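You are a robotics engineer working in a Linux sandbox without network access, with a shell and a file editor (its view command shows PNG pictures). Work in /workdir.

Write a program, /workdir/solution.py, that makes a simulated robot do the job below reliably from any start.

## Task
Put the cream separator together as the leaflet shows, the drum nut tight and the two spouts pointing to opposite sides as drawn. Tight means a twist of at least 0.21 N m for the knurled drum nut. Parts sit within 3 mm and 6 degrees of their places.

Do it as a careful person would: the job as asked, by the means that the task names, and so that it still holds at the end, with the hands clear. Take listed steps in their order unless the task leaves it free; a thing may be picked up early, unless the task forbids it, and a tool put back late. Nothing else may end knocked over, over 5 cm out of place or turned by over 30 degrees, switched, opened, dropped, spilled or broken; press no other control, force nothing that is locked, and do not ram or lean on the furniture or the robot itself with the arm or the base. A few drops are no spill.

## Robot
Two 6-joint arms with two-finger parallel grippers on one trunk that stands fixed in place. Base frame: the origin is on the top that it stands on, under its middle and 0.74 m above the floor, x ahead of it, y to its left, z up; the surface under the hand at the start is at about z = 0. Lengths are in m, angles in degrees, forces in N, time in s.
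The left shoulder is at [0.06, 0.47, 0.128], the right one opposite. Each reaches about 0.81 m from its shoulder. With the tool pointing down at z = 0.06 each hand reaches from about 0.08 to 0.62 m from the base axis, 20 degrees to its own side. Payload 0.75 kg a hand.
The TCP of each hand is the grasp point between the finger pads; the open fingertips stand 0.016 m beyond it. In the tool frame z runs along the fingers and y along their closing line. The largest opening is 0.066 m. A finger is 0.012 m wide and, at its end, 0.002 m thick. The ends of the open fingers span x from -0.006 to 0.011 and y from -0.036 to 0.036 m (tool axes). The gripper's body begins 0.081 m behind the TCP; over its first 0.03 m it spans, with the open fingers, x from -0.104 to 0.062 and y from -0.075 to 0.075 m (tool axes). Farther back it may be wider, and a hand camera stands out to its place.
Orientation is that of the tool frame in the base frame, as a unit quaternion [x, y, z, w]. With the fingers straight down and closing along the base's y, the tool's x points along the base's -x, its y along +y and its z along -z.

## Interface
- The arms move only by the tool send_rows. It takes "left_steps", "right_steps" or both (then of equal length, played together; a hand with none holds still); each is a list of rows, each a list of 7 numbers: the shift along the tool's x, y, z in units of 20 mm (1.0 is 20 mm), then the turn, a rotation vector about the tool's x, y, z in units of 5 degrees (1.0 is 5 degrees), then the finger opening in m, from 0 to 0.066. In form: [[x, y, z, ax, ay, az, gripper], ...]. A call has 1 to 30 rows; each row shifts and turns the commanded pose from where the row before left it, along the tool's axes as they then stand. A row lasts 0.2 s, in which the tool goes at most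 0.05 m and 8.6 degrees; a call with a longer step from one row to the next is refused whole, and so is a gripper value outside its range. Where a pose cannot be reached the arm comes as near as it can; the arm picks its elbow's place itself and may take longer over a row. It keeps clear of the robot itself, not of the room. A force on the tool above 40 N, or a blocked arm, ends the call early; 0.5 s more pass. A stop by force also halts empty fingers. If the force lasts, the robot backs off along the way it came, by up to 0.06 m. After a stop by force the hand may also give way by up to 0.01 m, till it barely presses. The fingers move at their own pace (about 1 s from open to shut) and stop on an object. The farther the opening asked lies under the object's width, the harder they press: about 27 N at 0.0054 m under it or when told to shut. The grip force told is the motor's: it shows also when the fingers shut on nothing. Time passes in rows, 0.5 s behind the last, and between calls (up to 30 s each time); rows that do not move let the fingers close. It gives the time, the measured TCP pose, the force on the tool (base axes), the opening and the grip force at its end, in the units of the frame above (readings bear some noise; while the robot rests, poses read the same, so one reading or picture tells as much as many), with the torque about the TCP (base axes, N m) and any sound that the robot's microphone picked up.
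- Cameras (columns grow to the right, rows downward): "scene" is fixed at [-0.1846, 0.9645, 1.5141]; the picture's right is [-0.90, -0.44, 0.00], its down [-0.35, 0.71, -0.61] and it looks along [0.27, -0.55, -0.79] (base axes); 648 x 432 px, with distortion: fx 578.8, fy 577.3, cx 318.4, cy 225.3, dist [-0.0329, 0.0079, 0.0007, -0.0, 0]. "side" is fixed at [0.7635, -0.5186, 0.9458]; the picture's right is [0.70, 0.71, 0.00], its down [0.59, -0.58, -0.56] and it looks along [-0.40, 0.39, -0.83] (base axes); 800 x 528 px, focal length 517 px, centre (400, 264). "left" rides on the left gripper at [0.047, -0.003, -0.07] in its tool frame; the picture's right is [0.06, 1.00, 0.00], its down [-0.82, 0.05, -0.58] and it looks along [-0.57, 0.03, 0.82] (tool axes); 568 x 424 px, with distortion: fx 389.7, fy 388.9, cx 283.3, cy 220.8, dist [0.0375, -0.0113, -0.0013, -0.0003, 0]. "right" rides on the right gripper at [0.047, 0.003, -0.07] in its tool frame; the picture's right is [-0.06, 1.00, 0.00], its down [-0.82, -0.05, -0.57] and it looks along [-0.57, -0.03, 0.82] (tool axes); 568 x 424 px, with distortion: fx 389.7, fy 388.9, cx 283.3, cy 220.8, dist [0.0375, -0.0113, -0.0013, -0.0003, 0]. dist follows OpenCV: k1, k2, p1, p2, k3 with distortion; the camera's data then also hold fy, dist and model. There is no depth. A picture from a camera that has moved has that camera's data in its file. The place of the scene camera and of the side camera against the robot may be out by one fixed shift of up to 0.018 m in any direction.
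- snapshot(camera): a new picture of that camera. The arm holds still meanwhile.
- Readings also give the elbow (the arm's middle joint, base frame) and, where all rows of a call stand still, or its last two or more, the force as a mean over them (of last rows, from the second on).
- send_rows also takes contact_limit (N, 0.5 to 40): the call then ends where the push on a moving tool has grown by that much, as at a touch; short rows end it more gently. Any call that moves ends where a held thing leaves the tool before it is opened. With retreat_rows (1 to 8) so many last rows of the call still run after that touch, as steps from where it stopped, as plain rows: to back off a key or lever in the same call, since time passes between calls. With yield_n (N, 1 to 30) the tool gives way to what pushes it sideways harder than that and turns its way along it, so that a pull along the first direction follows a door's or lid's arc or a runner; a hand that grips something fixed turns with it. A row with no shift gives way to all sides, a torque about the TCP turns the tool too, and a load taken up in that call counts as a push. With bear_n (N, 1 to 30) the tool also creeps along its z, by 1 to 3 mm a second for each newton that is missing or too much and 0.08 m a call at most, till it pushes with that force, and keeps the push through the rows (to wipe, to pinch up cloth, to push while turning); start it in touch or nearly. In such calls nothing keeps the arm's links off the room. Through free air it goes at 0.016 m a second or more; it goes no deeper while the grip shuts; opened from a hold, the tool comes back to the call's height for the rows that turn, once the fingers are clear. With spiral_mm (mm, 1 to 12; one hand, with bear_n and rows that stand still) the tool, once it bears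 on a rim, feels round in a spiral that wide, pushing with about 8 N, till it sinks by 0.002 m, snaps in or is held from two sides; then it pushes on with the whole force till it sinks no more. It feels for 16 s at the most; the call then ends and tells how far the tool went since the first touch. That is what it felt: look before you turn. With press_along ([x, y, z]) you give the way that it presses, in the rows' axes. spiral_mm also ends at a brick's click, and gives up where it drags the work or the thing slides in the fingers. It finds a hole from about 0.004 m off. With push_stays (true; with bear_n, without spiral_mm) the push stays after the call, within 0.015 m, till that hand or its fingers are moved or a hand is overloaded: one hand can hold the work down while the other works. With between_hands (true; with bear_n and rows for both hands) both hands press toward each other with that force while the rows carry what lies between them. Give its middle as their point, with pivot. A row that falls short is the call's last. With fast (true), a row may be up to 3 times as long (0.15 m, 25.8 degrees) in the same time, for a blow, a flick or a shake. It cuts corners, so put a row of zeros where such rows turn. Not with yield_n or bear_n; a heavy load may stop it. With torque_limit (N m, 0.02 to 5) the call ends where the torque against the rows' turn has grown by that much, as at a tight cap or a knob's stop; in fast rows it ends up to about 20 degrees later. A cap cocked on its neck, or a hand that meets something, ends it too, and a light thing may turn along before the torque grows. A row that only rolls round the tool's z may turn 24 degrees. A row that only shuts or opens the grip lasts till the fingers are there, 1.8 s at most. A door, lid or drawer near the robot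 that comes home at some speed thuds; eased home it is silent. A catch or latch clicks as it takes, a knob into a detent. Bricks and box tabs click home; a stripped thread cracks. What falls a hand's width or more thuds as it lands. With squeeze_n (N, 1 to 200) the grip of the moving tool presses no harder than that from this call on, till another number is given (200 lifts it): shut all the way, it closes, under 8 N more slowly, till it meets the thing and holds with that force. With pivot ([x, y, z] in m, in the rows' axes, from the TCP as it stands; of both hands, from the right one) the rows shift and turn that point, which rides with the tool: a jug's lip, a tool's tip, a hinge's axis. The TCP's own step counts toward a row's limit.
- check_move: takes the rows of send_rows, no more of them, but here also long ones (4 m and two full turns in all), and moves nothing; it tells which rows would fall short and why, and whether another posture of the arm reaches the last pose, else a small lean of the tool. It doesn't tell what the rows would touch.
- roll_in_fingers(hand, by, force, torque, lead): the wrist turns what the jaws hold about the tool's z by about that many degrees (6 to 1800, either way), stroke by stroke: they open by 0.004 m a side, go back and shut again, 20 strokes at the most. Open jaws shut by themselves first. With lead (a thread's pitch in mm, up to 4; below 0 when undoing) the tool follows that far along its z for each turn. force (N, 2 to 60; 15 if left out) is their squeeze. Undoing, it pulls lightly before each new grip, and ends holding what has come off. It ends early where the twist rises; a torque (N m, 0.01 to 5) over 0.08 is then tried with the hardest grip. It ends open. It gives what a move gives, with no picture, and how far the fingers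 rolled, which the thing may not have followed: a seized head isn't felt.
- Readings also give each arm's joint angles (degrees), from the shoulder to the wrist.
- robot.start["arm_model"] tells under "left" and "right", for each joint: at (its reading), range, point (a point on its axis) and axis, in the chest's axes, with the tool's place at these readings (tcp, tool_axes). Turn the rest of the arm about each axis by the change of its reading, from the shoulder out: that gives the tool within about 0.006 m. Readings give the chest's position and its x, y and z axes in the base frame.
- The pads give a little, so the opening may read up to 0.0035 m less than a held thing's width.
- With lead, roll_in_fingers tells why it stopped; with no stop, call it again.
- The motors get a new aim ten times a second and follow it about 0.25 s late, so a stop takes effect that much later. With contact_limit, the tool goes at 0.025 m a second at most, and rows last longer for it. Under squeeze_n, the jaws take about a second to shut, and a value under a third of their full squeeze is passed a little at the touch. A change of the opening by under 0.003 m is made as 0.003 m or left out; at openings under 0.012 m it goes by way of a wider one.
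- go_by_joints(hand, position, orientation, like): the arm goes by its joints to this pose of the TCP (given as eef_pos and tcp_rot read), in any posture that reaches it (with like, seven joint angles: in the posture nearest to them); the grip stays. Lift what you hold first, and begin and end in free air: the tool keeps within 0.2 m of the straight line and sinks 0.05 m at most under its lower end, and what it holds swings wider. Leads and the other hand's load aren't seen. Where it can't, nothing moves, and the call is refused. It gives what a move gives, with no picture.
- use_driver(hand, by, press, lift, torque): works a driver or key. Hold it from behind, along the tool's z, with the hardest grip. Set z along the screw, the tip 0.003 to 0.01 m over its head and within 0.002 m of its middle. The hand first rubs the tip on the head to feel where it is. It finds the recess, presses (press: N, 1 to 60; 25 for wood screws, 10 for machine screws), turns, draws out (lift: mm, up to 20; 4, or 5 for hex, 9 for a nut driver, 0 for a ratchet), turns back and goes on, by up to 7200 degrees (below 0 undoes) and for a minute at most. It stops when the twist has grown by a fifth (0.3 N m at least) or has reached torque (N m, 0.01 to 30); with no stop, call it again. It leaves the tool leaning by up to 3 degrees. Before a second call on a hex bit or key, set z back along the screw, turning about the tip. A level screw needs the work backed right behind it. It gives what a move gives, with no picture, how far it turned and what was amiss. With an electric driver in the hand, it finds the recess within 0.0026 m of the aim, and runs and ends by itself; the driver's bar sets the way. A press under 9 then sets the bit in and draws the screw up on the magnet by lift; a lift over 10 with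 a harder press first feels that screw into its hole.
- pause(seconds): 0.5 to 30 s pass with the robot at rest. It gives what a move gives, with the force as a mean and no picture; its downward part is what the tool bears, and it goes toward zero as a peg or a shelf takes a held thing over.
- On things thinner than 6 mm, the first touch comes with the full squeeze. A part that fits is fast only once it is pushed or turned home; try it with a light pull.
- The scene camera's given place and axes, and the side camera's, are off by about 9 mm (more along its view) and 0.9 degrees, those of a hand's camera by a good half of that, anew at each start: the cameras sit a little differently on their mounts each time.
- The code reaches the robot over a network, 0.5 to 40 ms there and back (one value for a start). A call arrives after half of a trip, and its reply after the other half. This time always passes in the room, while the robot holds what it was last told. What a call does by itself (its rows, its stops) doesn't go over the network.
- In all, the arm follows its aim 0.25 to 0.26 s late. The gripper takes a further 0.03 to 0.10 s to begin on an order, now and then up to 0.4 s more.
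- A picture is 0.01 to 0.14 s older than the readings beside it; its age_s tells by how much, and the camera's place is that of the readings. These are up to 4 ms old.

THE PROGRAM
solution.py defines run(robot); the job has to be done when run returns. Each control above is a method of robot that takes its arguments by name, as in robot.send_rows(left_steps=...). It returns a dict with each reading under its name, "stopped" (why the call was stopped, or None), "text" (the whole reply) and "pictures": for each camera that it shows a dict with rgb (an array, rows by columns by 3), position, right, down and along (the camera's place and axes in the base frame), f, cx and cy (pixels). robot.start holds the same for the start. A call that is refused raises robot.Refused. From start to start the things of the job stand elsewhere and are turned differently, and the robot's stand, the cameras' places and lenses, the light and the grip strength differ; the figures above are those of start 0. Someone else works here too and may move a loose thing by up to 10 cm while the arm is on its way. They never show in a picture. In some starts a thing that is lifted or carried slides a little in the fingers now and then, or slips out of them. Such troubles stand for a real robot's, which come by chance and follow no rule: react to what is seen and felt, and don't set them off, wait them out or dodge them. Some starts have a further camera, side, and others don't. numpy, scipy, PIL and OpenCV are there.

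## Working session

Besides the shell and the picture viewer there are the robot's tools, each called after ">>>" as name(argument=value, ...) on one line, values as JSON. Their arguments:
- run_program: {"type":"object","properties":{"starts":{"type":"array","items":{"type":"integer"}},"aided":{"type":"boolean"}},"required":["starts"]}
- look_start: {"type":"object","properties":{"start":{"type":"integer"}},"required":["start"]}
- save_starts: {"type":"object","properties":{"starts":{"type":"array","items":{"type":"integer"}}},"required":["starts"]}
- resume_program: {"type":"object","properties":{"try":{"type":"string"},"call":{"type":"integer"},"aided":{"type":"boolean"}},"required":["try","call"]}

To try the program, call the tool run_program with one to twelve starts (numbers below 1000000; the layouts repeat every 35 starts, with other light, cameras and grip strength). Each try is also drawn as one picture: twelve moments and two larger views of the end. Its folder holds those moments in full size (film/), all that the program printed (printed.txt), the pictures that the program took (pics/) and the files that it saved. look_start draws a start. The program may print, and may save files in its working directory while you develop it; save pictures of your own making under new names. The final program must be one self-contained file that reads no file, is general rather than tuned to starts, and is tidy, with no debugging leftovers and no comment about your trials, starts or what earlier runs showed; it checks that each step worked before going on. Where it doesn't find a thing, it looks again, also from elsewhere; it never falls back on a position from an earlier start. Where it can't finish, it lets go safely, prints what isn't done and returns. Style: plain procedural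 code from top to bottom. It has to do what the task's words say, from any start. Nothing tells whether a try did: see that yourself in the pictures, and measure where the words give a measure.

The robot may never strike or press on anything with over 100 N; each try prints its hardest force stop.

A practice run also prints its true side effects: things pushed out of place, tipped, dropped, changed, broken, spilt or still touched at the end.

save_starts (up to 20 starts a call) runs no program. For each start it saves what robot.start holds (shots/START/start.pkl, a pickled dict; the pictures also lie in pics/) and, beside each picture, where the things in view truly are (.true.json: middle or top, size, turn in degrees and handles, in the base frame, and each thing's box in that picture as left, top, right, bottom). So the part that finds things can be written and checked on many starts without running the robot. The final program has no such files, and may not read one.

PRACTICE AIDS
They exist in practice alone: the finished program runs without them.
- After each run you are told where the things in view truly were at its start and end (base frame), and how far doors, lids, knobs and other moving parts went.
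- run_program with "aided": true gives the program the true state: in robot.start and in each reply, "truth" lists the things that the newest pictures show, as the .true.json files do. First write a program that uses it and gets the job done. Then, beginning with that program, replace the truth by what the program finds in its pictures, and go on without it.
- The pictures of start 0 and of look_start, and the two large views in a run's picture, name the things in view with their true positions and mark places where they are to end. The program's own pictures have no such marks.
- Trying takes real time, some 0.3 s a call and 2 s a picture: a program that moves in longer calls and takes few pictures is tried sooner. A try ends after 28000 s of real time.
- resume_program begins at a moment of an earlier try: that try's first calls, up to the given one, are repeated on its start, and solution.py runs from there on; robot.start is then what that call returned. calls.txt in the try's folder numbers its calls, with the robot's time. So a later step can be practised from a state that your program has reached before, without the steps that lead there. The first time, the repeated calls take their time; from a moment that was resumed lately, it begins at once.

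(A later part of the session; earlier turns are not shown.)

```bash
cd /workdir && cat src/60_finding.py src/65_looking.py
```

```text
# ---------------------------------------------------------------------------------------------
# Finding things

TABLE = np.array([[-40.0, -680.0], [760.0, 600.0]])           # where a thing can be reached at all
LOOSE_FIT = spread(8.0, 4 * DEG)


def make_thing(name, pose, state="standing"):
    return Record(name=name, shape=SHAPES[name], pose=pose, state=state, hits=0.0, misses=0, turned=False)


def convincing(view, form, fit, quality=0.55):
    return fit is not None and fit.quality > quality and colour_share(view, form, fit) > 0.55


def upright(pose, form):
    return frame([pose[0, 3], pose[1, 3], form.rest])


def locate(view, form, pose, reach, others=()):
    """Fits a shape that is within reach of this pose. A fit from the pose itself is preferred."""
    widths = (2.5, 2, 1.5, 1.5, 1, 1)
    direct = fit_pose(view, form, pose, others, LOOSE_FIT, widths)
    if direct and direct.quality > 0.85:
        return direct
    tilts = grid(*[span(min(reach / 6, 6), 3) * DEG] * 2, [0])
    while True:
        shifts = sight_shifts(view, pose, reach, reach)
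        pose, _ = best_pose(view, form, [moved(pose, spin=tilt) for tilt in tilts], shifts, others)
        if reach < 12:
            break
        reach /= 3
    found = fit_pose(view, form, pose, others, LOOSE_FIT, widths)
    return found if not direct or (found and found.quality > direct.quality + 0.03) else direct


def sight_base(view):
    """Fits the base to the largest red patch of a view, which need not be calibrated yet."""
    form = SHAPES["base"]
    red = cv2.morphologyEx((colour_maps(view)["red"] & (view.covered == 0)).astype(np.uint8),
                           cv2.MORPH_CLOSE, np.ones((15, 15)))
    count, _, stats, centres = cv2.connectedComponentsWithStats(red)
    if count < 2 or stats[1:, 4].max() < 5000:
        return None
    centre = pixels_on_level(view, centres[1:][[stats[1:, 4].argmax()]], form.height / 2)[0]
    fit = locate(view, form, frame(centre * [1, 1, 0]), 40)
    return fit if convincing(view, form, fit) and fit.share > 0.7 else None


def sight_known(w, view):
    """Measures the things that the view should show, and counts for each whether it does."""
    for thing in present(w):
        if (thing.state == "held" or length(thing.pose[:3, 3] - view.pose[:3, 3]) > 560
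                or sighting_of(view, thing)):
            continue
        others = present(w, thing)
        share = visible_edges(view, thing.shape, thing.pose, others)[2]
        if share < (0.25 if thing.state == "seated" else 0.45):
            continue
        reach = doubt(w, view, thing)
        fit = locate(view, thing.shape, thing.pose, reach, others)
        if convincing(view, thing.shape, fit) and length((fit.pose - thing.pose)[:2, 3]) < 4 + 2 * reach:
            add_sighting(view, thing, fit)
            thing.hits, thing.misses = thing.hits + fit.quality * fit.share, 0
        elif share > 0.8:
            thing.misses += 1


def sighting_of(view, thing):
    return next((sighting for sighting in view.sightings if sighting.thing is thing), None)


def candidates(view, form, free, count):
    """The places where a standing shape lies best on the view's edges."""
    middle, eye, found = form.rest + form.height / 2, view.pose[:3, 3], []
    wanted = colour_maps(view)[form.colour] & (direction_maps(view).max(0) > 70) & free
    for pixel in grid(np.arange(36, view.size[0], 71), np.arange(36, view.size[1], 71)):
        centre = pixels_on_level(view, pixel[None], middle)[0]
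        far = length(centre - eye)
        margin = 36 + form.radius * view.focal[0] / far * 0.7
        (left, top), (right, bottom) = np.maximum(pixel - margin, 0).astype(int), (pixel + margin).astype(int)
        if far > 600 or wanted[top:bottom, left:right].sum() < 25:
            continue
        origin = centre - Z * form.height / 2
        points, tangents = outline(form, eye - origin, 5 * far / view.focal[0])
        pick = np.linspace(0, len(points) - 1, 70).astype(int)
        points = points[pick] + origin
        normals = unit(project(view, points + 0.1 * tangents[pick]) - project(view, points))[:, ::-1] * [1, -1]
        shifts = pixels_on_level(view, pixel + grid(span(36, 2), span(36, 2)), middle) - centre
        scores = edge_scores(view, points, normals, shifts)
        for _ in range(2):
            best = scores.argmax()
            found.append((scores[best], origin + shifts[best]))
            scores[length(shifts - shifts[best]) < form.radius] = 0
    places = []
    for score, place in sorted(found, key=lambda entry: -entry[0]):
        if (score > 0.2 and (place[:2] > TABLE[0]).all() and (place[:2] < TABLE[1]).all()
                and all(length(place - other) > form.radius for other in places)):
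            places.append(place)
    return places[:count]


def overlap(first, second):
    apart = length(first.pose[:2, 3] - second.pose[:2, 3])
    return apart < 0.8 * (first.shape.radius + second.shape.radius)


def sight_new(w, view, names):
    """Looks for things of these kinds in a calibrated view and adds them to the known ones."""
    free = (view.covered == 0).astype(np.uint8)
    for sighting in view.sightings:
        points = visible_edges(view, sighting.thing.shape, sighting.thing.pose)[0]
        if len(points):
            hull = cv2.convexHull(project(view, points).astype(np.int32))
            cv2.polylines(cv2.fillConvexPoly(free, hull, 0), [hull], True, 0, 9)
    known, found = present(w), []
    for name in names:
        form = SHAPES[name]
        for place in candidates(view, form, free > 0, 12 if name == "disc" else 3):
            thing = make_thing(name, frame(place))
            if any(overlap(thing, s.thing) and s.thing.hits > 1.5 for s in view.sightings):
                continue
            others = [other for other in known if not overlap(thing, other)]
            fit = locate(view, form, thing.pose, 5, others)
            if (convincing(view, form, fit, 0.6) and fit.share > 0.55 and lean_of(fit.pose) < 7 * DEG
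                    and abs(fit.pose[2, 3] - form.rest) < 12):
                thing.pose, thing.hits = upright(fit.pose, form), fit.quality * fit.share
                found.append((fit.quality * np.sqrt(fit.share) * len(fit.pixels) ** 0.15, thing, fit))
    for _, thing, fit in sorted(found, key=lambda entry: -entry[0]):
        rivals = [other for other in present(w) if other.state != "held" and overlap(thing, other)]
        if all(other.misses and (other.hits < 1.5 or other.name == thing.name) for other in rivals):
            for other in rivals:
                other.state = "gone"
            w.things.append(thing)
            add_sighting(view, thing, fit)


def mark_scores(w, views, name, poses):
    """How well a thing's marks lie on edges of these views at each of these poses."""
    edges = np.array(MARKS[name], float)
    counts = np.clip(length(edges[:, 1] - edges[:, 0]) / 6, 1, 14).astype(int)
    points = np.vstack([start + (end - start) * ((np.arange(count) + 0.5) / count)[:, None]
                        for (start, end), count in zip(edges, counts)])
    tangents = np.repeat(unit(edges[:, 1] - edges[:, 0]), counts, axis=0)
    poses = np.array(poses)
    points = np.einsum("pij,nj->pni", poses[:, :3, :3], points) + poses[:, None, :3, 3]
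    tangents = np.einsum("pij,nj->pni", poses[:, :3, :3], tangents)
    total, count = np.zeros(len(poses)), np.zeros(len(poses))
    for view in views:
        pixels = project(view, points)
        shown = in_sight(view, pixels) & (local(view.pose, points)[..., 2] > 10)
        if len(poses) < 1000:
            shown[shown] = unhidden(points[shown], view.pose[:3, 3], present(w))
        along = project(view, points[shown] + 0.1 * tangents[shown]) - pixels[shown]
        layers = np.round(np.arctan2(-along[:, 0], along[:, 1]) * 12 / np.pi).astype(int) % 12
        column, row = (pixels[shown] + 0.5).astype(int).T
        scores = np.zeros(shown.shape)
        scores[shown] = direction_maps(view)[layers, row, column] / 255
        if SHAPES[name].colour in ("blue", "yellow"):
            tinted = cv2.dilate(colour_maps(view)[SHAPES[name].colour].astype(np.uint8), np.ones((5, 5)))
            scores[shown] *= tinted[row, column]
        total, count = total + scores.sum(1), count + shown.sum(1)
    return total / (count + 0.7 * points.shape[1])


def find_yaw(w, thing, views):
    """Turns a thing about its axis to where its marks are seen. Tells whether they are, clearly."""
    yaws = span(45 if thing.name in ("base", "bottom") else 180, 1) * DEG
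    scores = mark_scores(w, views, thing.name, [thing.pose @ frame(rotation=turn(yaw * Z)) for yaw in yaws])
    best = yaws[scores.argmax()]
    near = np.abs(wrap(yaws - best)) < 3.5 * DEG
    if scores.max() < max(0.1, 2 * np.median(scores)):
        return False
    yaw = best + np.average(wrap(yaws - best)[near], weights=scores[near] ** 3)
    thing.pose[:3, :3], thing.turned = thing.pose[:3, :3] @ turn(yaw * Z), True
    return True


def find_leaflet(w, views):
    """Finds the leaflet's stand from its foot and side edges."""
    def best(places, count):
        poses = [frame([x, y, 0], turn(yaw * DEG * Z)) for x, y, yaw in places]
        return places[np.argsort(-mark_scores(w, views, "leaflet", poses))[:count]]

    lines = best(grid(np.arange(480, 760, 2), [0], span(24, 1)), 12)
    places = np.vstack([line + grid([0], span(200, 2), [0]) @ turn(line[2] * DEG * Z).T for line in lines])
    x, y, yaw = best(places, 1)[0]
    return make_thing("leaflet", frame([x, y, 0], turn(yaw * DEG * Z) @ LEAFLET_LEAN))


# ---------------------------------------------------------------------------------------------
# Looking around

CAMERA = np.array([47.0, 0.0, -70.0])                         # in the tool's frame
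SIGHT = unit(np.array([-0.42, 0.0, 0.9]))                     # from the camera past the fingertips
CELLS = np.array([cell for cell in grid(np.arange(0, 750, 30), np.arange(-660, 601, 30), [25])
                  if 130 < min(length((cell - shoulder)[:2]) for shoulder in SHOULDER.values()) < 700])


def snapshot(w, arm):
    picture = w.robot.snapshot(camera=arm.hand)["pictures"][arm.hand]
    if arm.mount_quality < 0.9 and arm.width > WIDE - 1:
        find_mount(arm, picture)
    w.views.append(hand_view(arm, picture))
    return w.views[-1]


def forget_pictures(w):
    for view in w.views:
        view.rgb = view.image = view.directions = view.colours = view.covered = None


def missing(w):
    """The kinds of things of which not all are known for sure."""
    names = [step.name for step in STEPS] + ["holder"]
    sure = [thing.name for thing in present(w)
            if thing.state != "standing" or (thing.hits > 1.2 and thing.misses < 2)]
    return [name for name in dict.fromkeys(names) if sure.count(name) < names.count(name)]


def weed(w):
    """Drops the things that were seen by mistake, or twice, or have turned up elsewhere."""
    standing = [thing for thing in present(w, w.base) if thing.state == "standing"]
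    for thing in sorted(standing, key=lambda thing: thing.hits):
        kin = [other for other in present(w, thing) if other.name == thing.name]
        surplus = sum(other.hits > 1.2 and not other.misses for other in kin) >= max(
            sum(step.name == thing.name for step in STEPS), 1)
        if (thing.misses > 1.1 * thing.hits or (surplus and (thing.misses or thing.hits < 1.2))
                or any(other.state == "standing" and overlap(thing, other) for other in kin)):
            thing.state = "gone"


def study(w, view):
    """Measures all that a view shows, looks in it for what is missing, and calibrates the arm."""
    sight_known(w, view)
    calibrate(w)
    weed(w)
    if missing(w):
        sight_new(w, view, missing(w))
        calibrate(w)
    return view


def looking_at(target, axes, distance):
    return frame(target - axes @ (CAMERA + distance * SIGHT), axes)


def bearing_of(arm, place):
    offset = place - SHOULDER[arm.hand]
    return np.arctan2(offset[1], offset[0])


def view_from(w, arm, pose):
    """The view that the open hand would have at this pose; None if it cannot get there."""
    q = joints_for(arm, pose)
    if q is None or joint_room(arm, q) < 3 * DEG or room(w, arm, [q], hand_points(WIDE))[0] < 18:
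        return None
    return Record(**vars(arm.blank), pose=pose @ arm.mount, q=q, arm=arm, tool=pose)


def look_closely(w, arm, thing, yaw, tilt, level=0.5, back=0.0):
    """Takes a picture of a thing from close by, with the hand turned about like this if it can be.
    The camera aims at this share of the thing's height and stands so much farther back."""
    form, best = thing.shape, (np.inf, None)
    target = carry(thing.pose, Z * form.height * level)
    near = 125 + 1.2 * form.radius + 0.45 * form.height + back
    options = grid(span(180, 30) * DEG, np.arange(-12, 61, 12) * DEG, (0, 40, 100))
    costs = np.abs(options - [0, tilt, 0]) @ [1 / (30 * DEG), 1 / (16 * DEG), 1 / 40]
    for cost, (swing, lean, farther) in sorted(zip(costs, options), key=lambda entry: entry[0]):
        if cost >= best[0]:
            break
        view = view_from(w, arm, looking_at(target, pointing(yaw + swing, lean), near + farther))
        if view:
            share = visible_edges(view, form, thing.pose, present(w, thing))[2]
            best = min(best, (cost + 12 * max(0.8 - share, 0), view.tool), key=lambda entry: entry[0])
    if best[1] is None:
        raise Mishap(f"the {thing.name} cannot be looked at")
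    arm.opening = WIDE
    travel(w, arm, best[1])
    return snapshot(w, arm)


def coverage(w, view):
    """How well a view shows each cell of the table, from 0 to 0.9."""
    eye, shown = view.pose[:3, 3], local(view.pose, CELLS)[:, 2] > 0
    for offset in (22 * X, -22 * X, 22 * Y, -22 * Y):
        shown &= in_sight(view, project(view, CELLS + offset))
    shown[shown] = unhidden(CELLS[shown], eye, [thing for thing in present(w) if thing.shape.height > 50])
    return shown * np.clip((600 - length(CELLS - eye)) / 200, 0, 0.9)


def lookouts(w, arm):
    """Views of the table from all over an arm's reach."""
    inward, views = -np.sign(SHOULDER[arm.hand][1]), []
    for bearing, yaw in grid(np.arange(-45, 91, 15) * inward, (-45, 0, 45)) * DEG:
        for reach, height, tilt in ((190, 220, -22), (260, 250, -12), (350, 260, -8), (440, 240, -6),
                                    (480, 230, 2), (360, 340, 0)):
            view = view_from(w, arm, around_shoulder(arm, bearing, reach, height, yaw, tilt * DEG))
            if view:
                view.shown = coverage(w, view)
                views.append(view)
    return views


def search(w, found, unseen, limit):
    """Looks over the table, first where most is unseen, until found() is true."""
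    places = [view for arm in w.arms.values() for view in lookouts(w, arm)]

    def worth(place):
        way = np.abs(place.q - true_joints(place.arm)).max() / (40 * DEG)
        return place.shown @ unseen / (3 + way + 4 * (place.arm is not w.working))

    for _ in range(limit):
        if found() or not places:
            break
        place = places.pop(int(np.argmax([worth(place) for place in places])))
        arm = take_turn(w, place.arm)
        arm.opening = WIDE
        travel(w, arm, place.tool)
        unseen = unseen * (1 - coverage(w, study(w, snapshot(w, arm))))
        for thing in present(w):
            if thing.state == "standing" and thing.hits <= 1.2 and not thing.misses:
                unseen[length((CELLS - thing.pose[:3, 3])[:, :2]).argmin()] += 4


def find_base(w, arm):
    """Looks at the base from three sides, which gives the arm its first calibration."""
    seen = []
    for shift in ((0, 0), (0, 0), (0, 140), (0, -140), (-140, 0), (100, 0)):
        for swing, tilt in ((0, 22), (48, 6), (-48, 6)):
            target = (w.base.pose[:3, 3] if w.base else np.array([410.0, 0, 0])) + [*shift, 40]
            axes = pointing(bearing_of(arm, target) + swing * DEG, tilt * DEG)
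            place = view_from(w, arm, looking_at(target, axes, 255))
            if place is None or len(seen) >= 3:
                continue
            travel(w, take_turn(w, arm), place.tool)
            view = snapshot(w, arm)
            fit = sight_base(view)
            if fit:
                if w.base is None:
                    w.base = make_thing("base", upright(fit.pose, SHAPES["base"]), "seated")
                    w.things.append(w.base)
                add_sighting(view, w.base, fit)
                calibrate(w, 3)
                seen.append(view)
    if len(seen) < 2:
        raise Mishap(f"the {arm.hand} hand does not find the base")
    for view in seen:
        study(w, view)


def survey(w):
    """Calibrates both arms and finds the base, the leaflet and the parts."""
    for arm in w.arms.values():
        travel(w, arm, around_shoulder(arm, arm.read[0], 260, 260))
        park(w, arm)
    for arm in w.arms.values():
        find_base(w, arm)
    unseen = np.prod([1 - coverage(w, view) for view in w.views], axis=0)
    search(w, lambda: not set(missing(w)) - {"holder"}, unseen, 24)
    for thing in present(w):
        if thing.name in MARKS and thing.name != "bottom":
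            find_yaw(w, thing, [view for view in w.views if sighting_of(view, thing)])
    w.fixtures.append(find_leaflet(w, w.views))
    w.floor = 0.0
    forget_pictures(w)
```

```bash
cd /workdir && cat src/70_handling.py src/90_main.py; cat dev/harness.py
```

```text
# ---------------------------------------------------------------------------------------------
# Handling the parts

def part(name, mate, seat, entry, tips, width, opening, squeeze, wall=0.0, drop=0.0, yaw=None, stroke=0.0):
    """A step of the leaflet. The part is centred on its mate and ends at the height seat; entry
    above that it begins to be guided, and drop above that it is let go. The fingertips take it
    at the height tips of the part: across its middle, or by its wall at this radius. It ends
    turned by yaw against the base, and the hand has to be able to turn it by stroke there."""
    return Record(**locals())


STEPS = [
    part("bottom", "base", 67, 13, tips=50, width=14, opening=40, squeeze=200, stroke=90 * DEG),
    part("seal", "bottom", 88, 3.5, tips=1.2, width=3.7, opening=16, squeeze=8, wall=28, drop=3.5),
    part("distributor", "bottom", 91, 76, tips=44, width=20.2, opening=44, squeeze=20),
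    *[part("disc", "distributor", 93 + 2.2 * k, 40 - 2.2 * k, tips=-3, width=51, opening=64, squeeze=9, drop=4.5)
      for k in range(8)],
    part("top disc", "distributor", 110.6, 23, tips=17, width=27.6, opening=46, squeeze=20),
    part("hood", "bottom", 92, 21, tips=56, width=36.2, opening=54, squeeze=25),
    part("nut", "hood", 154, 13, tips=6.5, width=32, opening=48, squeeze=14, drop=9, stroke=100 * DEG),
    part("skim spout", "base", 65, 7, tips=57.5, width=7.6, opening=24, squeeze=200, wall=47.3, yaw=90 * DEG),
    part("cream spout", "skim spout", 125, 7, tips=43.5, width=7.6, opening=24, squeeze=200, wall=47.3,
         yaw=-90 * DEG),
    part("chamber", "cream spout", 171, 7, tips=22, width=4.2, opening=22, squeeze=200, wall=49),
    part("float", "chamber", 183, 8, tips=15, width=16, opening=34, squeeze=15),
    part("bowl", "chamber", 201, 8, tips=48, width=3.7, opening=24, squeeze=200, wall=84.1),
    part("tap", "bowl", 205, 24, tips=69, width=22, opening=44, squeeze=15),
]
FINGER_TAPER = 5.7 * DEG


def mate_of(w, step):
    return next(thing for thing in [w.base] + w.stack if thing.name == step.mate)


def seat_of(w, step, yaw, height=0.0):
    """The pose of a part at this height above its place."""
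    return frame([*mate_of(w, step).pose[:2, 3], step.seat + height], turn(yaw * Z))


def hover_height(w, step):
    """How far above its place a part is clear of the machine."""
    reach = SHAPES[step.name].radius + 10
    top = max(thing.pose[2, 3] + z for thing in [w.base] + w.stack for r, z in thing.shape.profile if r < reach)
    return max(top - step.seat, step.entry) + 22


def grip_on(step, yaw, tilt, side):
    """The tool's pose in the frame of the part. On a wall the inner finger is laid flat."""
    axes = turn(-side * FINGER_TAPER * X) @ pointing(0, tilt)
    return frame(rotation=turn(yaw * Z)) @ frame([0, side * step.wall, step.tips] - axes @ TIPS, axes)


def rise_of(step):
    """From how far above the fingers come down on a part."""
    return min(SHAPES[step.name].height - step.tips, 22) + 9


def strain(arm, poses):
    """A cost for how near these poses are to the arm's limits."""
    path = [joints_for(arm, pose) for pose in poses]
    if any(q is None or joint_room(arm, q) < 4 * DEG for q in path):
        return np.inf
    _, _, elbow, roll, bend, spin = np.array(path).T / DEG
    return np.max(np.maximum(52 - elbow, 0) ** 2 / 100 + np.maximum(28 - bend, 0) ** 2 / 100
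                  + (roll / 70) ** 2 + (spin / 120) ** 2)


def crowding(w, arm, poses, opening, *but):
    """A cost for how near the hand comes to things at these poses."""
    gap = room(w, arm, [joints_for(arm, pose) for pose in poses], hand_points(opening, False), *but).min()
    return (16 / gap) ** 2 if gap > 4 else np.inf


def choose_grip(w, step, thing):
    """The hand and the grip that suit both taking a part and putting it in its place."""
    options, hover = [], hover_height(w, step)
    fixed = None if step.yaw is None else step.yaw + yaw_of(w.base.pose)
    sides = (-1, 1) if step.wall else (0,)
    for arm in w.arms.values():
        bearing = bearing_of(arm, w.base.pose[:3, 3])
        for tilt, side in grid(np.arange(0, 57, 7) * DEG, sides):
            yaws = bearing + span(70, 10) * DEG
            places = [Record(yaw=yaw, poses=[seat_of(w, step, swing, height) @ grip_on(step, yaw, tilt, side)
                                             for swing in {-step.stroke / 2, 0, step.stroke / 2}
                                             for height in (step.drop, hover)]) for yaw in yaws]
            picks = []
            for yaw in (yaws - fixed if fixed is not None else span(180, 90 if thing.turned else 15) * DEG):
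                grip = grip_on(step, yaw, tilt, side)
                picks.append(Record(yaw=yaw, grip=grip, poses=[raised(thing.pose @ grip, height)
                                                               for height in (0, rise_of(step))]))
            for end in picks + places:
                end.strain, end.crowding = strain(arm, end.poses), None
            for pick, place in (zip(picks, places) if fixed is not None
                                else [(pick, place) for pick in picks for place in places]):
                cost = pick.strain + place.strain + (tilt / (24 * DEG)) ** 2 + 0.5 * (arm is not w.working)
                options.append(Record(cost=cost, arm=arm, tilt=tilt, pick=pick, place=place))
    best = Record(cost=np.inf)
    for option in sorted(options, key=lambda option: option.cost):
        if option.cost >= best.cost:
            break
        pick, place = option.pick, option.place
        if pick.crowding is None:
            own = gaps_to(thing, carry(pick.poses[0], hand_points(step.opening, False))).min()
            pick.crowding = crowding(w, option.arm, pick.poses, step.opening, thing) if own > 1 else np.inf
        if place.crowding is None:
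            place.crowding = crowding(w, option.arm, place.poses, step.width + 8, thing)
        option.cost += pick.crowding + place.crowding
        best = min(best, option, key=lambda option: option.cost)
    if best.cost == np.inf:
        return None
    return Record(arm=best.arm, tilt=best.tilt, grip=best.pick.grip, pick_yaw=best.pick.yaw + yaw_of(thing.pose),
                  place_yaw=best.place.yaw, seat_yaw=best.place.yaw - best.pick.yaw, cost=best.cost)


def next_thing(w, step):
    """A part for this step and how to handle it. Searches for one if none is known."""
    def known():
        return [thing for thing in present(w) if thing.name == step.name and thing.state == "standing"]

    if not known():
        lost = [thing.pose[:3, 3] for thing in w.things if thing.name == step.name and thing.state == "gone"]
        unseen = 0.02 + sum(np.exp(-(length((CELLS - place)[:, :2]) / 130) ** 2) for place in lost[-1:])
        search(w, known, unseen * np.ones(len(CELLS)), 30)
    for thing in sorted(known(), key=lambda thing: (thing.misses, -min(thing.hits, 1.5), thing.pose[0, 3])):
        plan = choose_grip(w, step, thing)
        if plan:
            return thing, plan
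    raise Mishap(f"the {step.name} is out of reach" if known() else f"the {step.name} is not found")


def measure_anew(w, view, thing):
    """Studies a close view of a thing. Tells whether the thing is there."""
    sighting = sighting_of(study(w, view), thing)
    if sighting and sighting.trust < 0.3:
        former = make_thing(thing.name, thing.pose.copy(), "gone")
        for other in w.views[:-1]:
            if sighting_of(other, thing):
                sighting_of(other, thing).thing = former
        calibrate(w, 3)
    return sighting is not None


def grip_spread(arm, shift, spin):
    """The covariance of a hold that is unsure by a shift at the fingertips and a turn about them."""
    lever = np.eye(6)
    lever[:3, 3:] = np.cross(np.eye(3), arm.hold[:3, 3] - TIPS).T
    return lever @ spread(shift, spin) @ lever.T


def gripping(arm, step):
    """Whether the fingers have closed on something as wide as the part."""
    return max(step.width - 4.5, 1.0) < arm.width < step.width + 5


def pick_up(w, step):
    """Fetches a part for this step. Tells whether it is in the hand."""
    thing, plan = next_thing(w, step)
    arm, mate = take_turn(w, plan.arm), mate_of(w, step)
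    if w.measured is not arm:
        measure_anew(w, look_closely(w, arm, mate, plan.place_yaw, plan.tilt), mate)
        w.measured = arm
    view = look_closely(w, arm, thing, plan.pick_yaw, plan.tilt)
    if not measure_anew(w, view, thing):
        thing.state = "gone"
        study(w, view)
        return False
    pose, arm.opening = thing.pose @ plan.grip, step.opening
    travel(w, arm, run_up(arm, pose, TIPS, rise_of(step)))
    if glide(w, arm, pose, 5, contact_limit=16):
        raise Mishap(f"the fingers came down on the {step.name}")
    settle(w, arm, pose, TIPS, 1.2, 1.0, 3)
    hold = invert(tool_pose(arm)) @ thing.pose
    set_fingers(w, arm, 0, step.squeeze)
    if not gripping(arm, step):
        raise Mishap(f"the fingers did not get the {step.name}")
    if thing.shape.rest:
        w.fixtures.append(make_thing("seal stand" if step.name == "seal" else "peg", frame([*thing.pose[:2, 3], 0])))
    thing.state = "gone"
    arm.held, w.plan = make_thing(step.name, thing.pose.copy(), "held"), plan
    arm.hold = moved(hold, Y * (invert(plan.grip) - hold)[1, 3])
    arm.unsure = grip_spread(arm, 0.6, np.array([3 if step.wall else 1, 1.5, 1]) * DEG)
    w.things.append(arm.held)
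    glide(w, arm, raised(pose, 28), 7)
    return True


def measure_hold(w, arm, step, view):
    """Refines how the part sits in the hand, from a view of either hand."""
    thing, tool = arm.held, tool_pose(arm)
    form, expected = thing.shape, tool @ arm.hold
    swings = grid(span(6 if step.wall else 0, 6), span(20, 4), [0]) * DEG
    slid, _ = best_pose(view, form, [tool @ turned_about(arm.hold, TIPS, swing) for swing in swings],
                        sight_shifts(view, expected, 5, 5))
    fit, rival = locate(view, form, expected, 3), locate(view, form, slid, 3)
    if fit is None or (rival and rival.quality > fit.quality + 0.05):
        fit = rival
    if not convincing(view, form, fit, 0.45):
        raise Mishap(f"the {step.name} is not seen in the hand")
    thing.pose, sighting = fit.pose, make_sighting(view, thing, fit)
    camera = invert(tool_pose(arm)) @ study(w, view).pose
    seen, axes = camera @ sighting.pose, np.kron(np.eye(2), camera[:3, :3])
    weight = axes @ sighting.weight @ axes.T
    gap = np.r_[(seen - arm.hold)[:3, 3], np.cross(arm.hold[:3, 2], seen[:3, 2])]
    for unsure in (arm.unsure + grip_spread(arm, 0.2, 0.3 * DEG), grip_spread(arm, 4.0, 10 * DEG)):
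        gain = np.linalg.solve(np.eye(6) + weight @ unsure, weight)
        if gap @ gain @ gap < 20:
            break
    change = unsure @ gain @ gap
    arm.hold, arm.unsure = moved(arm.hold, change[:3], change[3:]), unsure - unsure @ gain @ unsure
    thing.pose = tool_pose(arm) @ arm.hold
    return fit


def look_from_aside(w, arm, step):
    """Has the other hand look at the held part. That also shows how the drum bottom's square hub is turned."""
    other, thing = other_arm(w, arm), arm.held
    try:
        view = look_closely(w, other, thing, bearing_of(other, thing.pose[:3, 3]), 56 * DEG, 0.1)
        measure_hold(w, arm, step, view)
        before = yaw_of(thing.pose)
        if step.name == "bottom" and find_yaw(w, thing, [view]):
            arm.hold = invert(tool_pose(arm)) @ thing.pose
            square = yaw_of(w.base.pose)
            turned = w.plan.seat_yaw + yaw_of(thing.pose) - before
            w.plan.seat_yaw = square + np.round((turned - square) / (90 * DEG)) * 90 * DEG
    finally:
        park(w, other)


def holding_at(w, arm, step, height):
    """The tool's pose that has the held part upright at this height above its place."""
    return seat_of(w, step, w.plan.seat_yaw, height) @ invert(arm.hold)


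def height_above(arm, step):
    """How far the held part is above its place."""
    return carry(tool_pose(arm), arm.hold[:3, 3])[2] - step.seat


def bring(w, arm, step, aside):
    """Brings the held part to just above where it begins to be guided."""
    hover = hover_height(w, step)
    for _ in range(3):
        travel(w, arm, holding_at(w, arm, step, hover))
        measure_hold(w, arm, step, snapshot(w, arm))
        if lean_of(arm.held.pose) < 2 * DEG:
            break
    if aside:
        look_from_aside(w, arm, step)
    over, entry = holding_at(w, arm, step, hover - 3), holding_at(w, arm, step, step.entry + 3)
    start = run_up(arm, entry, arm.hold[:3, 3], 9)
    drive(w, arm, straight_path(arm, tool_pose(arm), over, 5) + straight_path(arm, over, start, 10)
          + straight_path(arm, start, entry, 3.5))
    settle(w, arm, entry, arm.hold[:3, 3], 0.5, 2.0)


def lower(w, arm, step, start, end):
    """Lowers the held part between two heights above its place. Tells whether it gets there."""
    path = straight_path(arm, holding_at(w, arm, step, start), holding_at(w, arm, step, end), 3.5 + (start - end) / 12)
    drive(w, arm, path, False, **({"contact_limit": 18} if start - end > 12 else {}))
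    return height_above(arm, step) < max(end, 0) + 2.5


def feel_around(w, arm, step):
    """Seeks the way in for a part that has come down on an edge. Tells whether it sank."""
    before = height_above(arm, step)
    send_poses(w, arm, [arm.command] * 2, bear_n=6, spiral_mm=3, press_along=(-tool_pose(arm)[2, :3]).tolist())
    return height_above(arm, step) < before - 1.5


def put_in(w, arm, step):
    """Lowers the part in short stages, so that it does not press hard where it catches. Tells
    whether it gets down."""
    end, start = step.drop or -1.5, step.entry + 3
    for stop in [stop for stop in (*(step.entry - np.array([4.5, 11, 17.5])), 6) if stop > end + 1.5] + [end]:
        if stop < start:
            if not lower(w, arm, step, start, stop) and not feel_around(w, arm, step):
                return False
            start = stop
    return height_above(arm, step) < step.drop + 2.5


def swing(w, arm, start, centre, angle, pace, sink=0.0):
    """Turns the tool from this pose about an upright axis, by pace a row, and lets it sink."""
    path = [joints_for(arm, raised(turned_about(start, centre, share * angle * Z), -share * sink))
            for share in eased(int(abs(angle) / pace + 2.2))]
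    if any(q is None for q in path):
        raise Mishap("a turn is out of reach")
    drive(w, arm, path, False)


def let_go(w, arm, step):
    """Opens the fingers and lifts them off the part."""
    thing, pose = arm.held, tool_pose(arm)
    thing.pose = pose @ arm.hold
    set_fingers(w, arm, min(step.width + (8 if step.wall else 14), WIDE))
    arm.held = None
    glide(w, arm, raised(pose, rise_of(step)), 7)
    return thing


def check_seat(w, arm, step, thing):
    """Looks at a part that was let go. Tells whether it sits in its place."""
    thing.pose = seat_of(w, step, w.plan.seat_yaw)
    view = look_closely(w, arm, thing, w.plan.place_yaw, w.plan.tilt)
    study(w, view)
    fit = fit_pose(view, thing.shape, thing.pose, present(w, thing), spread([0.8, 0.8, 4], 3 * DEG),
                   (3, 2.5, 2, 1.5, 1, 1))
    if not convincing(view, thing.shape, fit, 0.45):
        return False
    thing.pose[:3, 3], thing.state = fit.pose[:3, 3], "seated"
    add_sighting(view, thing, fit)
    calibrate(w)
    w.measured = arm
    return True


def do_step(w, step):
    while not (w.working.held or pick_up(w, step)):
        pass
    arm = w.working
    for attempt in range(4):
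        bring(w, arm, step, attempt > 0 or step.name == "bottom")
        if put_in(w, arm, step):
            break
        glide(w, arm, raised(tool_pose(arm), hover_height(w, step) - height_above(arm, step)), 6, False)
    else:
        raise Mishap(f"the {step.name} does not go in")
    thing = let_go(w, arm, step)
    if not check_seat(w, arm, step, thing):
        raise Mishap(f"the {step.name} does not sit in its place")
    w.stack.append(thing)
    forget_pictures(w)


# ---------------------------------------------------------------------------------------------
# The job

def wake(robot):
    fixtures = [make_thing("pole", frame())] + [make_thing("arm foot", frame(place * [1, 1, 0]))
                                                for place in SHOULDER.values()]
    w = Record(robot=robot, arms={hand: make_arm(hand) for hand in HANDS}, working=None, things=[], views=[],
               fixtures=fixtures, floor=100.0, base=None, stack=[], plan=None, measured=None)
    take_reading(w, robot.start)
    for hand, arm in w.arms.items():
        arm.command = read_pose(robot.start, hand)
        find_mount(arm, robot.start["pictures"][hand])
    return w


def run(robot):
    w = wake(robot)
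    survey(w)
    while len(w.stack) < len(STEPS):
        do_step(w, STEPS[len(w.stack)])


# ===== practice harness (not part of the final program) =====
import pickle as _pickle, time as _time, traceback as _tb, os as _os, json as _json
np.set_printoptions(precision=2, suppress=True, linewidth=220)
_CFG = globals().get('_CFG', {})
class _Stop(BaseException): pass
class _Logged:
    def __init__(s, robot, n=0):
        s._r = robot; s.start = robot.start; s.Refused = robot.Refused; s.n = n; s.t = robot.start.get('t', 0)
        s.log = [dict(n=n, name='start', args={}, r=s._strip(robot.start))]; s.last = robot.start
    def _strip(s, r):
        r = dict(r); r['pictures'] = {k: {a: b for a, b in v.items() if a != 'rgb'} for k, v in (r.get('pictures') or {}).items()}; return r
    def __getattr__(s, name):
        f = getattr(s._r, name)
        def call(**k):
            s.n += 1
            try: r = f(**k)
            except Exception as e:
                s.log.append(dict(n=s.n, name=name, args=k, r=None, err=str(e))); _note('REFUSED', name, str(e)[:200]); raise
            s.t = r.get('t', s.t); s.log.append(dict(n=s.n, name=name, args=k, r=s._strip(r)))
            if 't' in r: s.last = r
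            head = r.get('text', '').split('t: ')[0].strip()
            if r.get('stopped') or (head and name != 'snapshot'): _note('  reply', name, (head or r['stopped'])[:300])
            for line in r.get('text', '').split('\n'):
                if 'sound' in line.lower(): _note('  SOUND', line[:200])
            return r
        return call
    def save(s): _pickle.dump(s.log, open('log.pkl', 'wb'))
_R = None; _W = None
def _note(*a):
    open('notes.txt', 'a').write(f'{_R.n if _R else 0} {_R.t if _R else 0:.0f} ' + ' '.join(str(round(float(x), 2)) if isinstance(x, (float, np.floating)) else str(x) for x in a) + '\n')
def _wrap(name, after=None, before=None):
    if name not in globals(): return
    f = globals()[name]
    def g(*a, **k):
        b = before(*a, **k) if before else None
        r = f(*a, **k)
        if after: after(r, b, *a, **k)
        return r
    globals()[name] = g
def _pose(p): return f'{p[:3, 3]} lean {np.array([p[0, 2], p[1, 2]]) / DEG}'
def _overlay(w, view, extra=()):
    im = view.rgb[:, :, ::-1].copy()
    items = [(s.thing.shape, view.pose @ s.pose, f'{s.thing.name} {s.trust:.1f}', (0, 255, 0), s.thing) for s in view.sightings] + list(extra)
    for form, pose, label, col, th in items:
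        px = project(view, visible_edges(view, form, pose, present(w, th) if th is not None else ())[0])
        for u in (px + .5).astype(int): im[u[1], u[0]] = col
        if len(px): u = tuple(px.mean(0).astype(int).tolist()); cv2.putText(im, label, (u[0] - 30, u[1]), 0, .4, (0, 0, 0), 3); cv2.putText(im, label, (u[0] - 30, u[1]), 0, .4, (0, 255, 255), 1)
    _os.makedirs('ov', exist_ok=True); cv2.imwrite(f'ov/{view.n:04d}.jpg', im, [1, 88])
def _snap(view, b, w, arm):
    view.n, view.width = _R.n, arm.width; _os.makedirs('vw', exist_ok=True); cv2.imwrite(f'vw/{view.n:04d}.png', view.rgb[:, :, ::-1]); _overlay(w, view)
def _study(r, b, w, view):
    _note('  view', view.n, view.arm.hand, 'play', view.play / DEG, ' '.join(f'{s.thing.name}:{s.trust:.2f}' + ('' if s.thing.state != 'seated' else str(((view.pose @ s.pose) - s.thing.pose)[:3, 3].round(1))) for s in view.sightings), 'missed', [t.name for t in present(w) if t.misses])
    _overlay(w, view)
def _held(fit, b, w, arm, step, view):
    view.held = (step.name, invert(view.pose) @ arm.held.pose)
    _note('  held', view.arm.hand, 'q %.2f share %.2f' % (fit.quality, fit.share), 'change', (arm.hold - b)[:3, 3], turn_between(b, arm.hold) / DEG, 'fit-hold', (fit.unbiased - arm.held.pose)[:3, 3], 'lean', arm.held.pose[:2, 2] / DEG, 'w', arm.width)
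    _overlay(w, view, [(arm.held.shape, arm.held.pose, 'held', (255, 0, 255), arm.held)])
def _settle(r, b, w, arm, pose, point, *a):
    _note('  settle', _R.n - b[0], 'first', b[1], 'end', carry(tool_pose(arm), point) - carry(pose, point), turn_between(pose, tool_pose(arm)) / DEG)
def _plan(p, b, w, step, thing):
    _note('PLAN', step.name, thing.pose[:3, 3].round(), p and (p.arm.hand, 'tilt', round(p.tilt / DEG), 'pick', round(wrap(p.pick_yaw) / DEG), 'place', round(p.place_yaw / DEG), 'cost', round(float(p.cost), 1)), 'cpu', _time.process_time() - b)
def _save(w, tag):
    d = Record(**{**vars(w), 'robot': None}); keep = [(v, dict(vars(v))) for v in w.views]; forget_pictures(w)
    _os.makedirs('ck', exist_ok=True); _pickle.dump((_R.n, d), open(f'ck/{_R.n:04d}_{tag}.pkl'.replace(' ', ''), 'wb'))
    for v, k in keep: vars(v).update(k)
    _note('CHECKPOINT', tag, 'cpu', round(_time.process_time())); _R.save()
    if tag == _CFG.get('stop'): raise _Stop
def _surveyed(r, b, w):
    _note('SURVEY', len(w.views), 'missing', missing(w), '|'.join(f'{t.name} {t.pose[:2, 3].round()} h{t.hits:.1f}' + (f' yaw {yaw_of(t.pose) / DEG:.0f}' if t.turned else '') for t in present(w)), 'leaflet', w.fixtures[-1].pose[:2, 3].round(), round(np.arctan2(-w.fixtures[-1].pose[0, 1], w.fixtures[-1].pose[1, 1]) / DEG))
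    _save(w, 'survey')
def _seat(ok, b, w, arm, step, thing):
    s = sighting_of(w.views[-1], thing)
    _note('SEAT', step.name, ok, step.seat, (thing.pose - w.base.pose)[:3, 3], 'free', s and _pose(moved(w.views[-1].pose @ s.pose, -w.base.pose[:3, 3]))); _overlay(w, w.views[-1])
_wrap('snapshot', _snap); _wrap('study', _study); _wrap('survey', _surveyed); _wrap('check_seat', _seat)
_wrap('measure_hold', _held, lambda w, arm, *a: arm.hold.copy())
_wrap('find_yaw', lambda r, b, w, thing, views: _note('  yaw', thing.name, r, b / DEG, '->', yaw_of(thing.pose) / DEG), lambda w, thing, views: yaw_of(thing.pose))
_wrap('feel_around', lambda r, b, w, arm, step: _state(arm, step, f'spiral {r}'))
_wrap('settle', _settle, lambda w, arm, pose, point, *a: (_R.n, carry(tool_pose(arm), point) - carry(pose, point)))
_wrap('choose_grip', _plan, lambda *a: _time.process_time())
_wrap('set_fingers', lambda r, b, w, arm, *a: _note('  fingers', a, 'width', arm.width, 'force', _R.last[arm.hand + '_grip_force']))
def _state(arm, step, tag):
    p = tool_pose(arm) @ arm.hold
    _note('  state', tag, (p - seat_of(_W, step, 0))[:3, 3], 'yaw', yaw_of(p) / DEG, 'lean', p[:2, 2] / DEG, 'F', _R.last[arm.hand + '_force'], 'M', _R.last[arm.hand + '_moment'], 'w', arm.width)
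_wrap('lower', lambda r, b, w, arm, step, *a: _state(arm, step, f'lower {np.round(a, 1)}'))
_wrap('pick_up', lambda r, b, w, step: r and _save(w, f'hold{len(w.stack)}'))
_wrap('do_step', lambda r, b, w, step: _save(w, f'done{len(w.stack)}'))
_wrap('bring', lambda r, b, w, *a: _save(w, f'entry{len(w.stack)}'))
_mishap_init = lambda s, *a: (_note('MISHAP', *a), Exception.__init__(s, *a))[1]
Mishap.__init__ = _mishap_init
def _load(robot):
    n, w = _pickle.load(open(_CFG['resume'], 'rb')); w.robot = robot; robot.n = n
    for t in w.things + w.fixtures: t.shape = SHAPES[t.name]
    for h, a in w.arms.items():
        for k, v in vars(make_arm(h)).items(): vars(a).setdefault(k, v)
    return w
def _woke(w, *a):
    global _W; _W = w
if _CFG.get('resume'): wake = _load; survey = lambda w: None
_wrap('wake', _woke)
_run = run
def run(robot):
    global _R
    _R = robot = _Logged(robot)
    try: globals().get('experiment', _run)(robot)
    except _Stop: pass
    except Exception: print(_tb.format_exc()[-700:]); _note(_tb.format_exc())
    finally:
        if _W is not None: _CFG['stop'] = None; _save(_W, 'end')
        print('calls', robot.n, 't', robot.t, 'cpu', round(_time.process_time()), 'steps', _W and len(_W.stack))
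```

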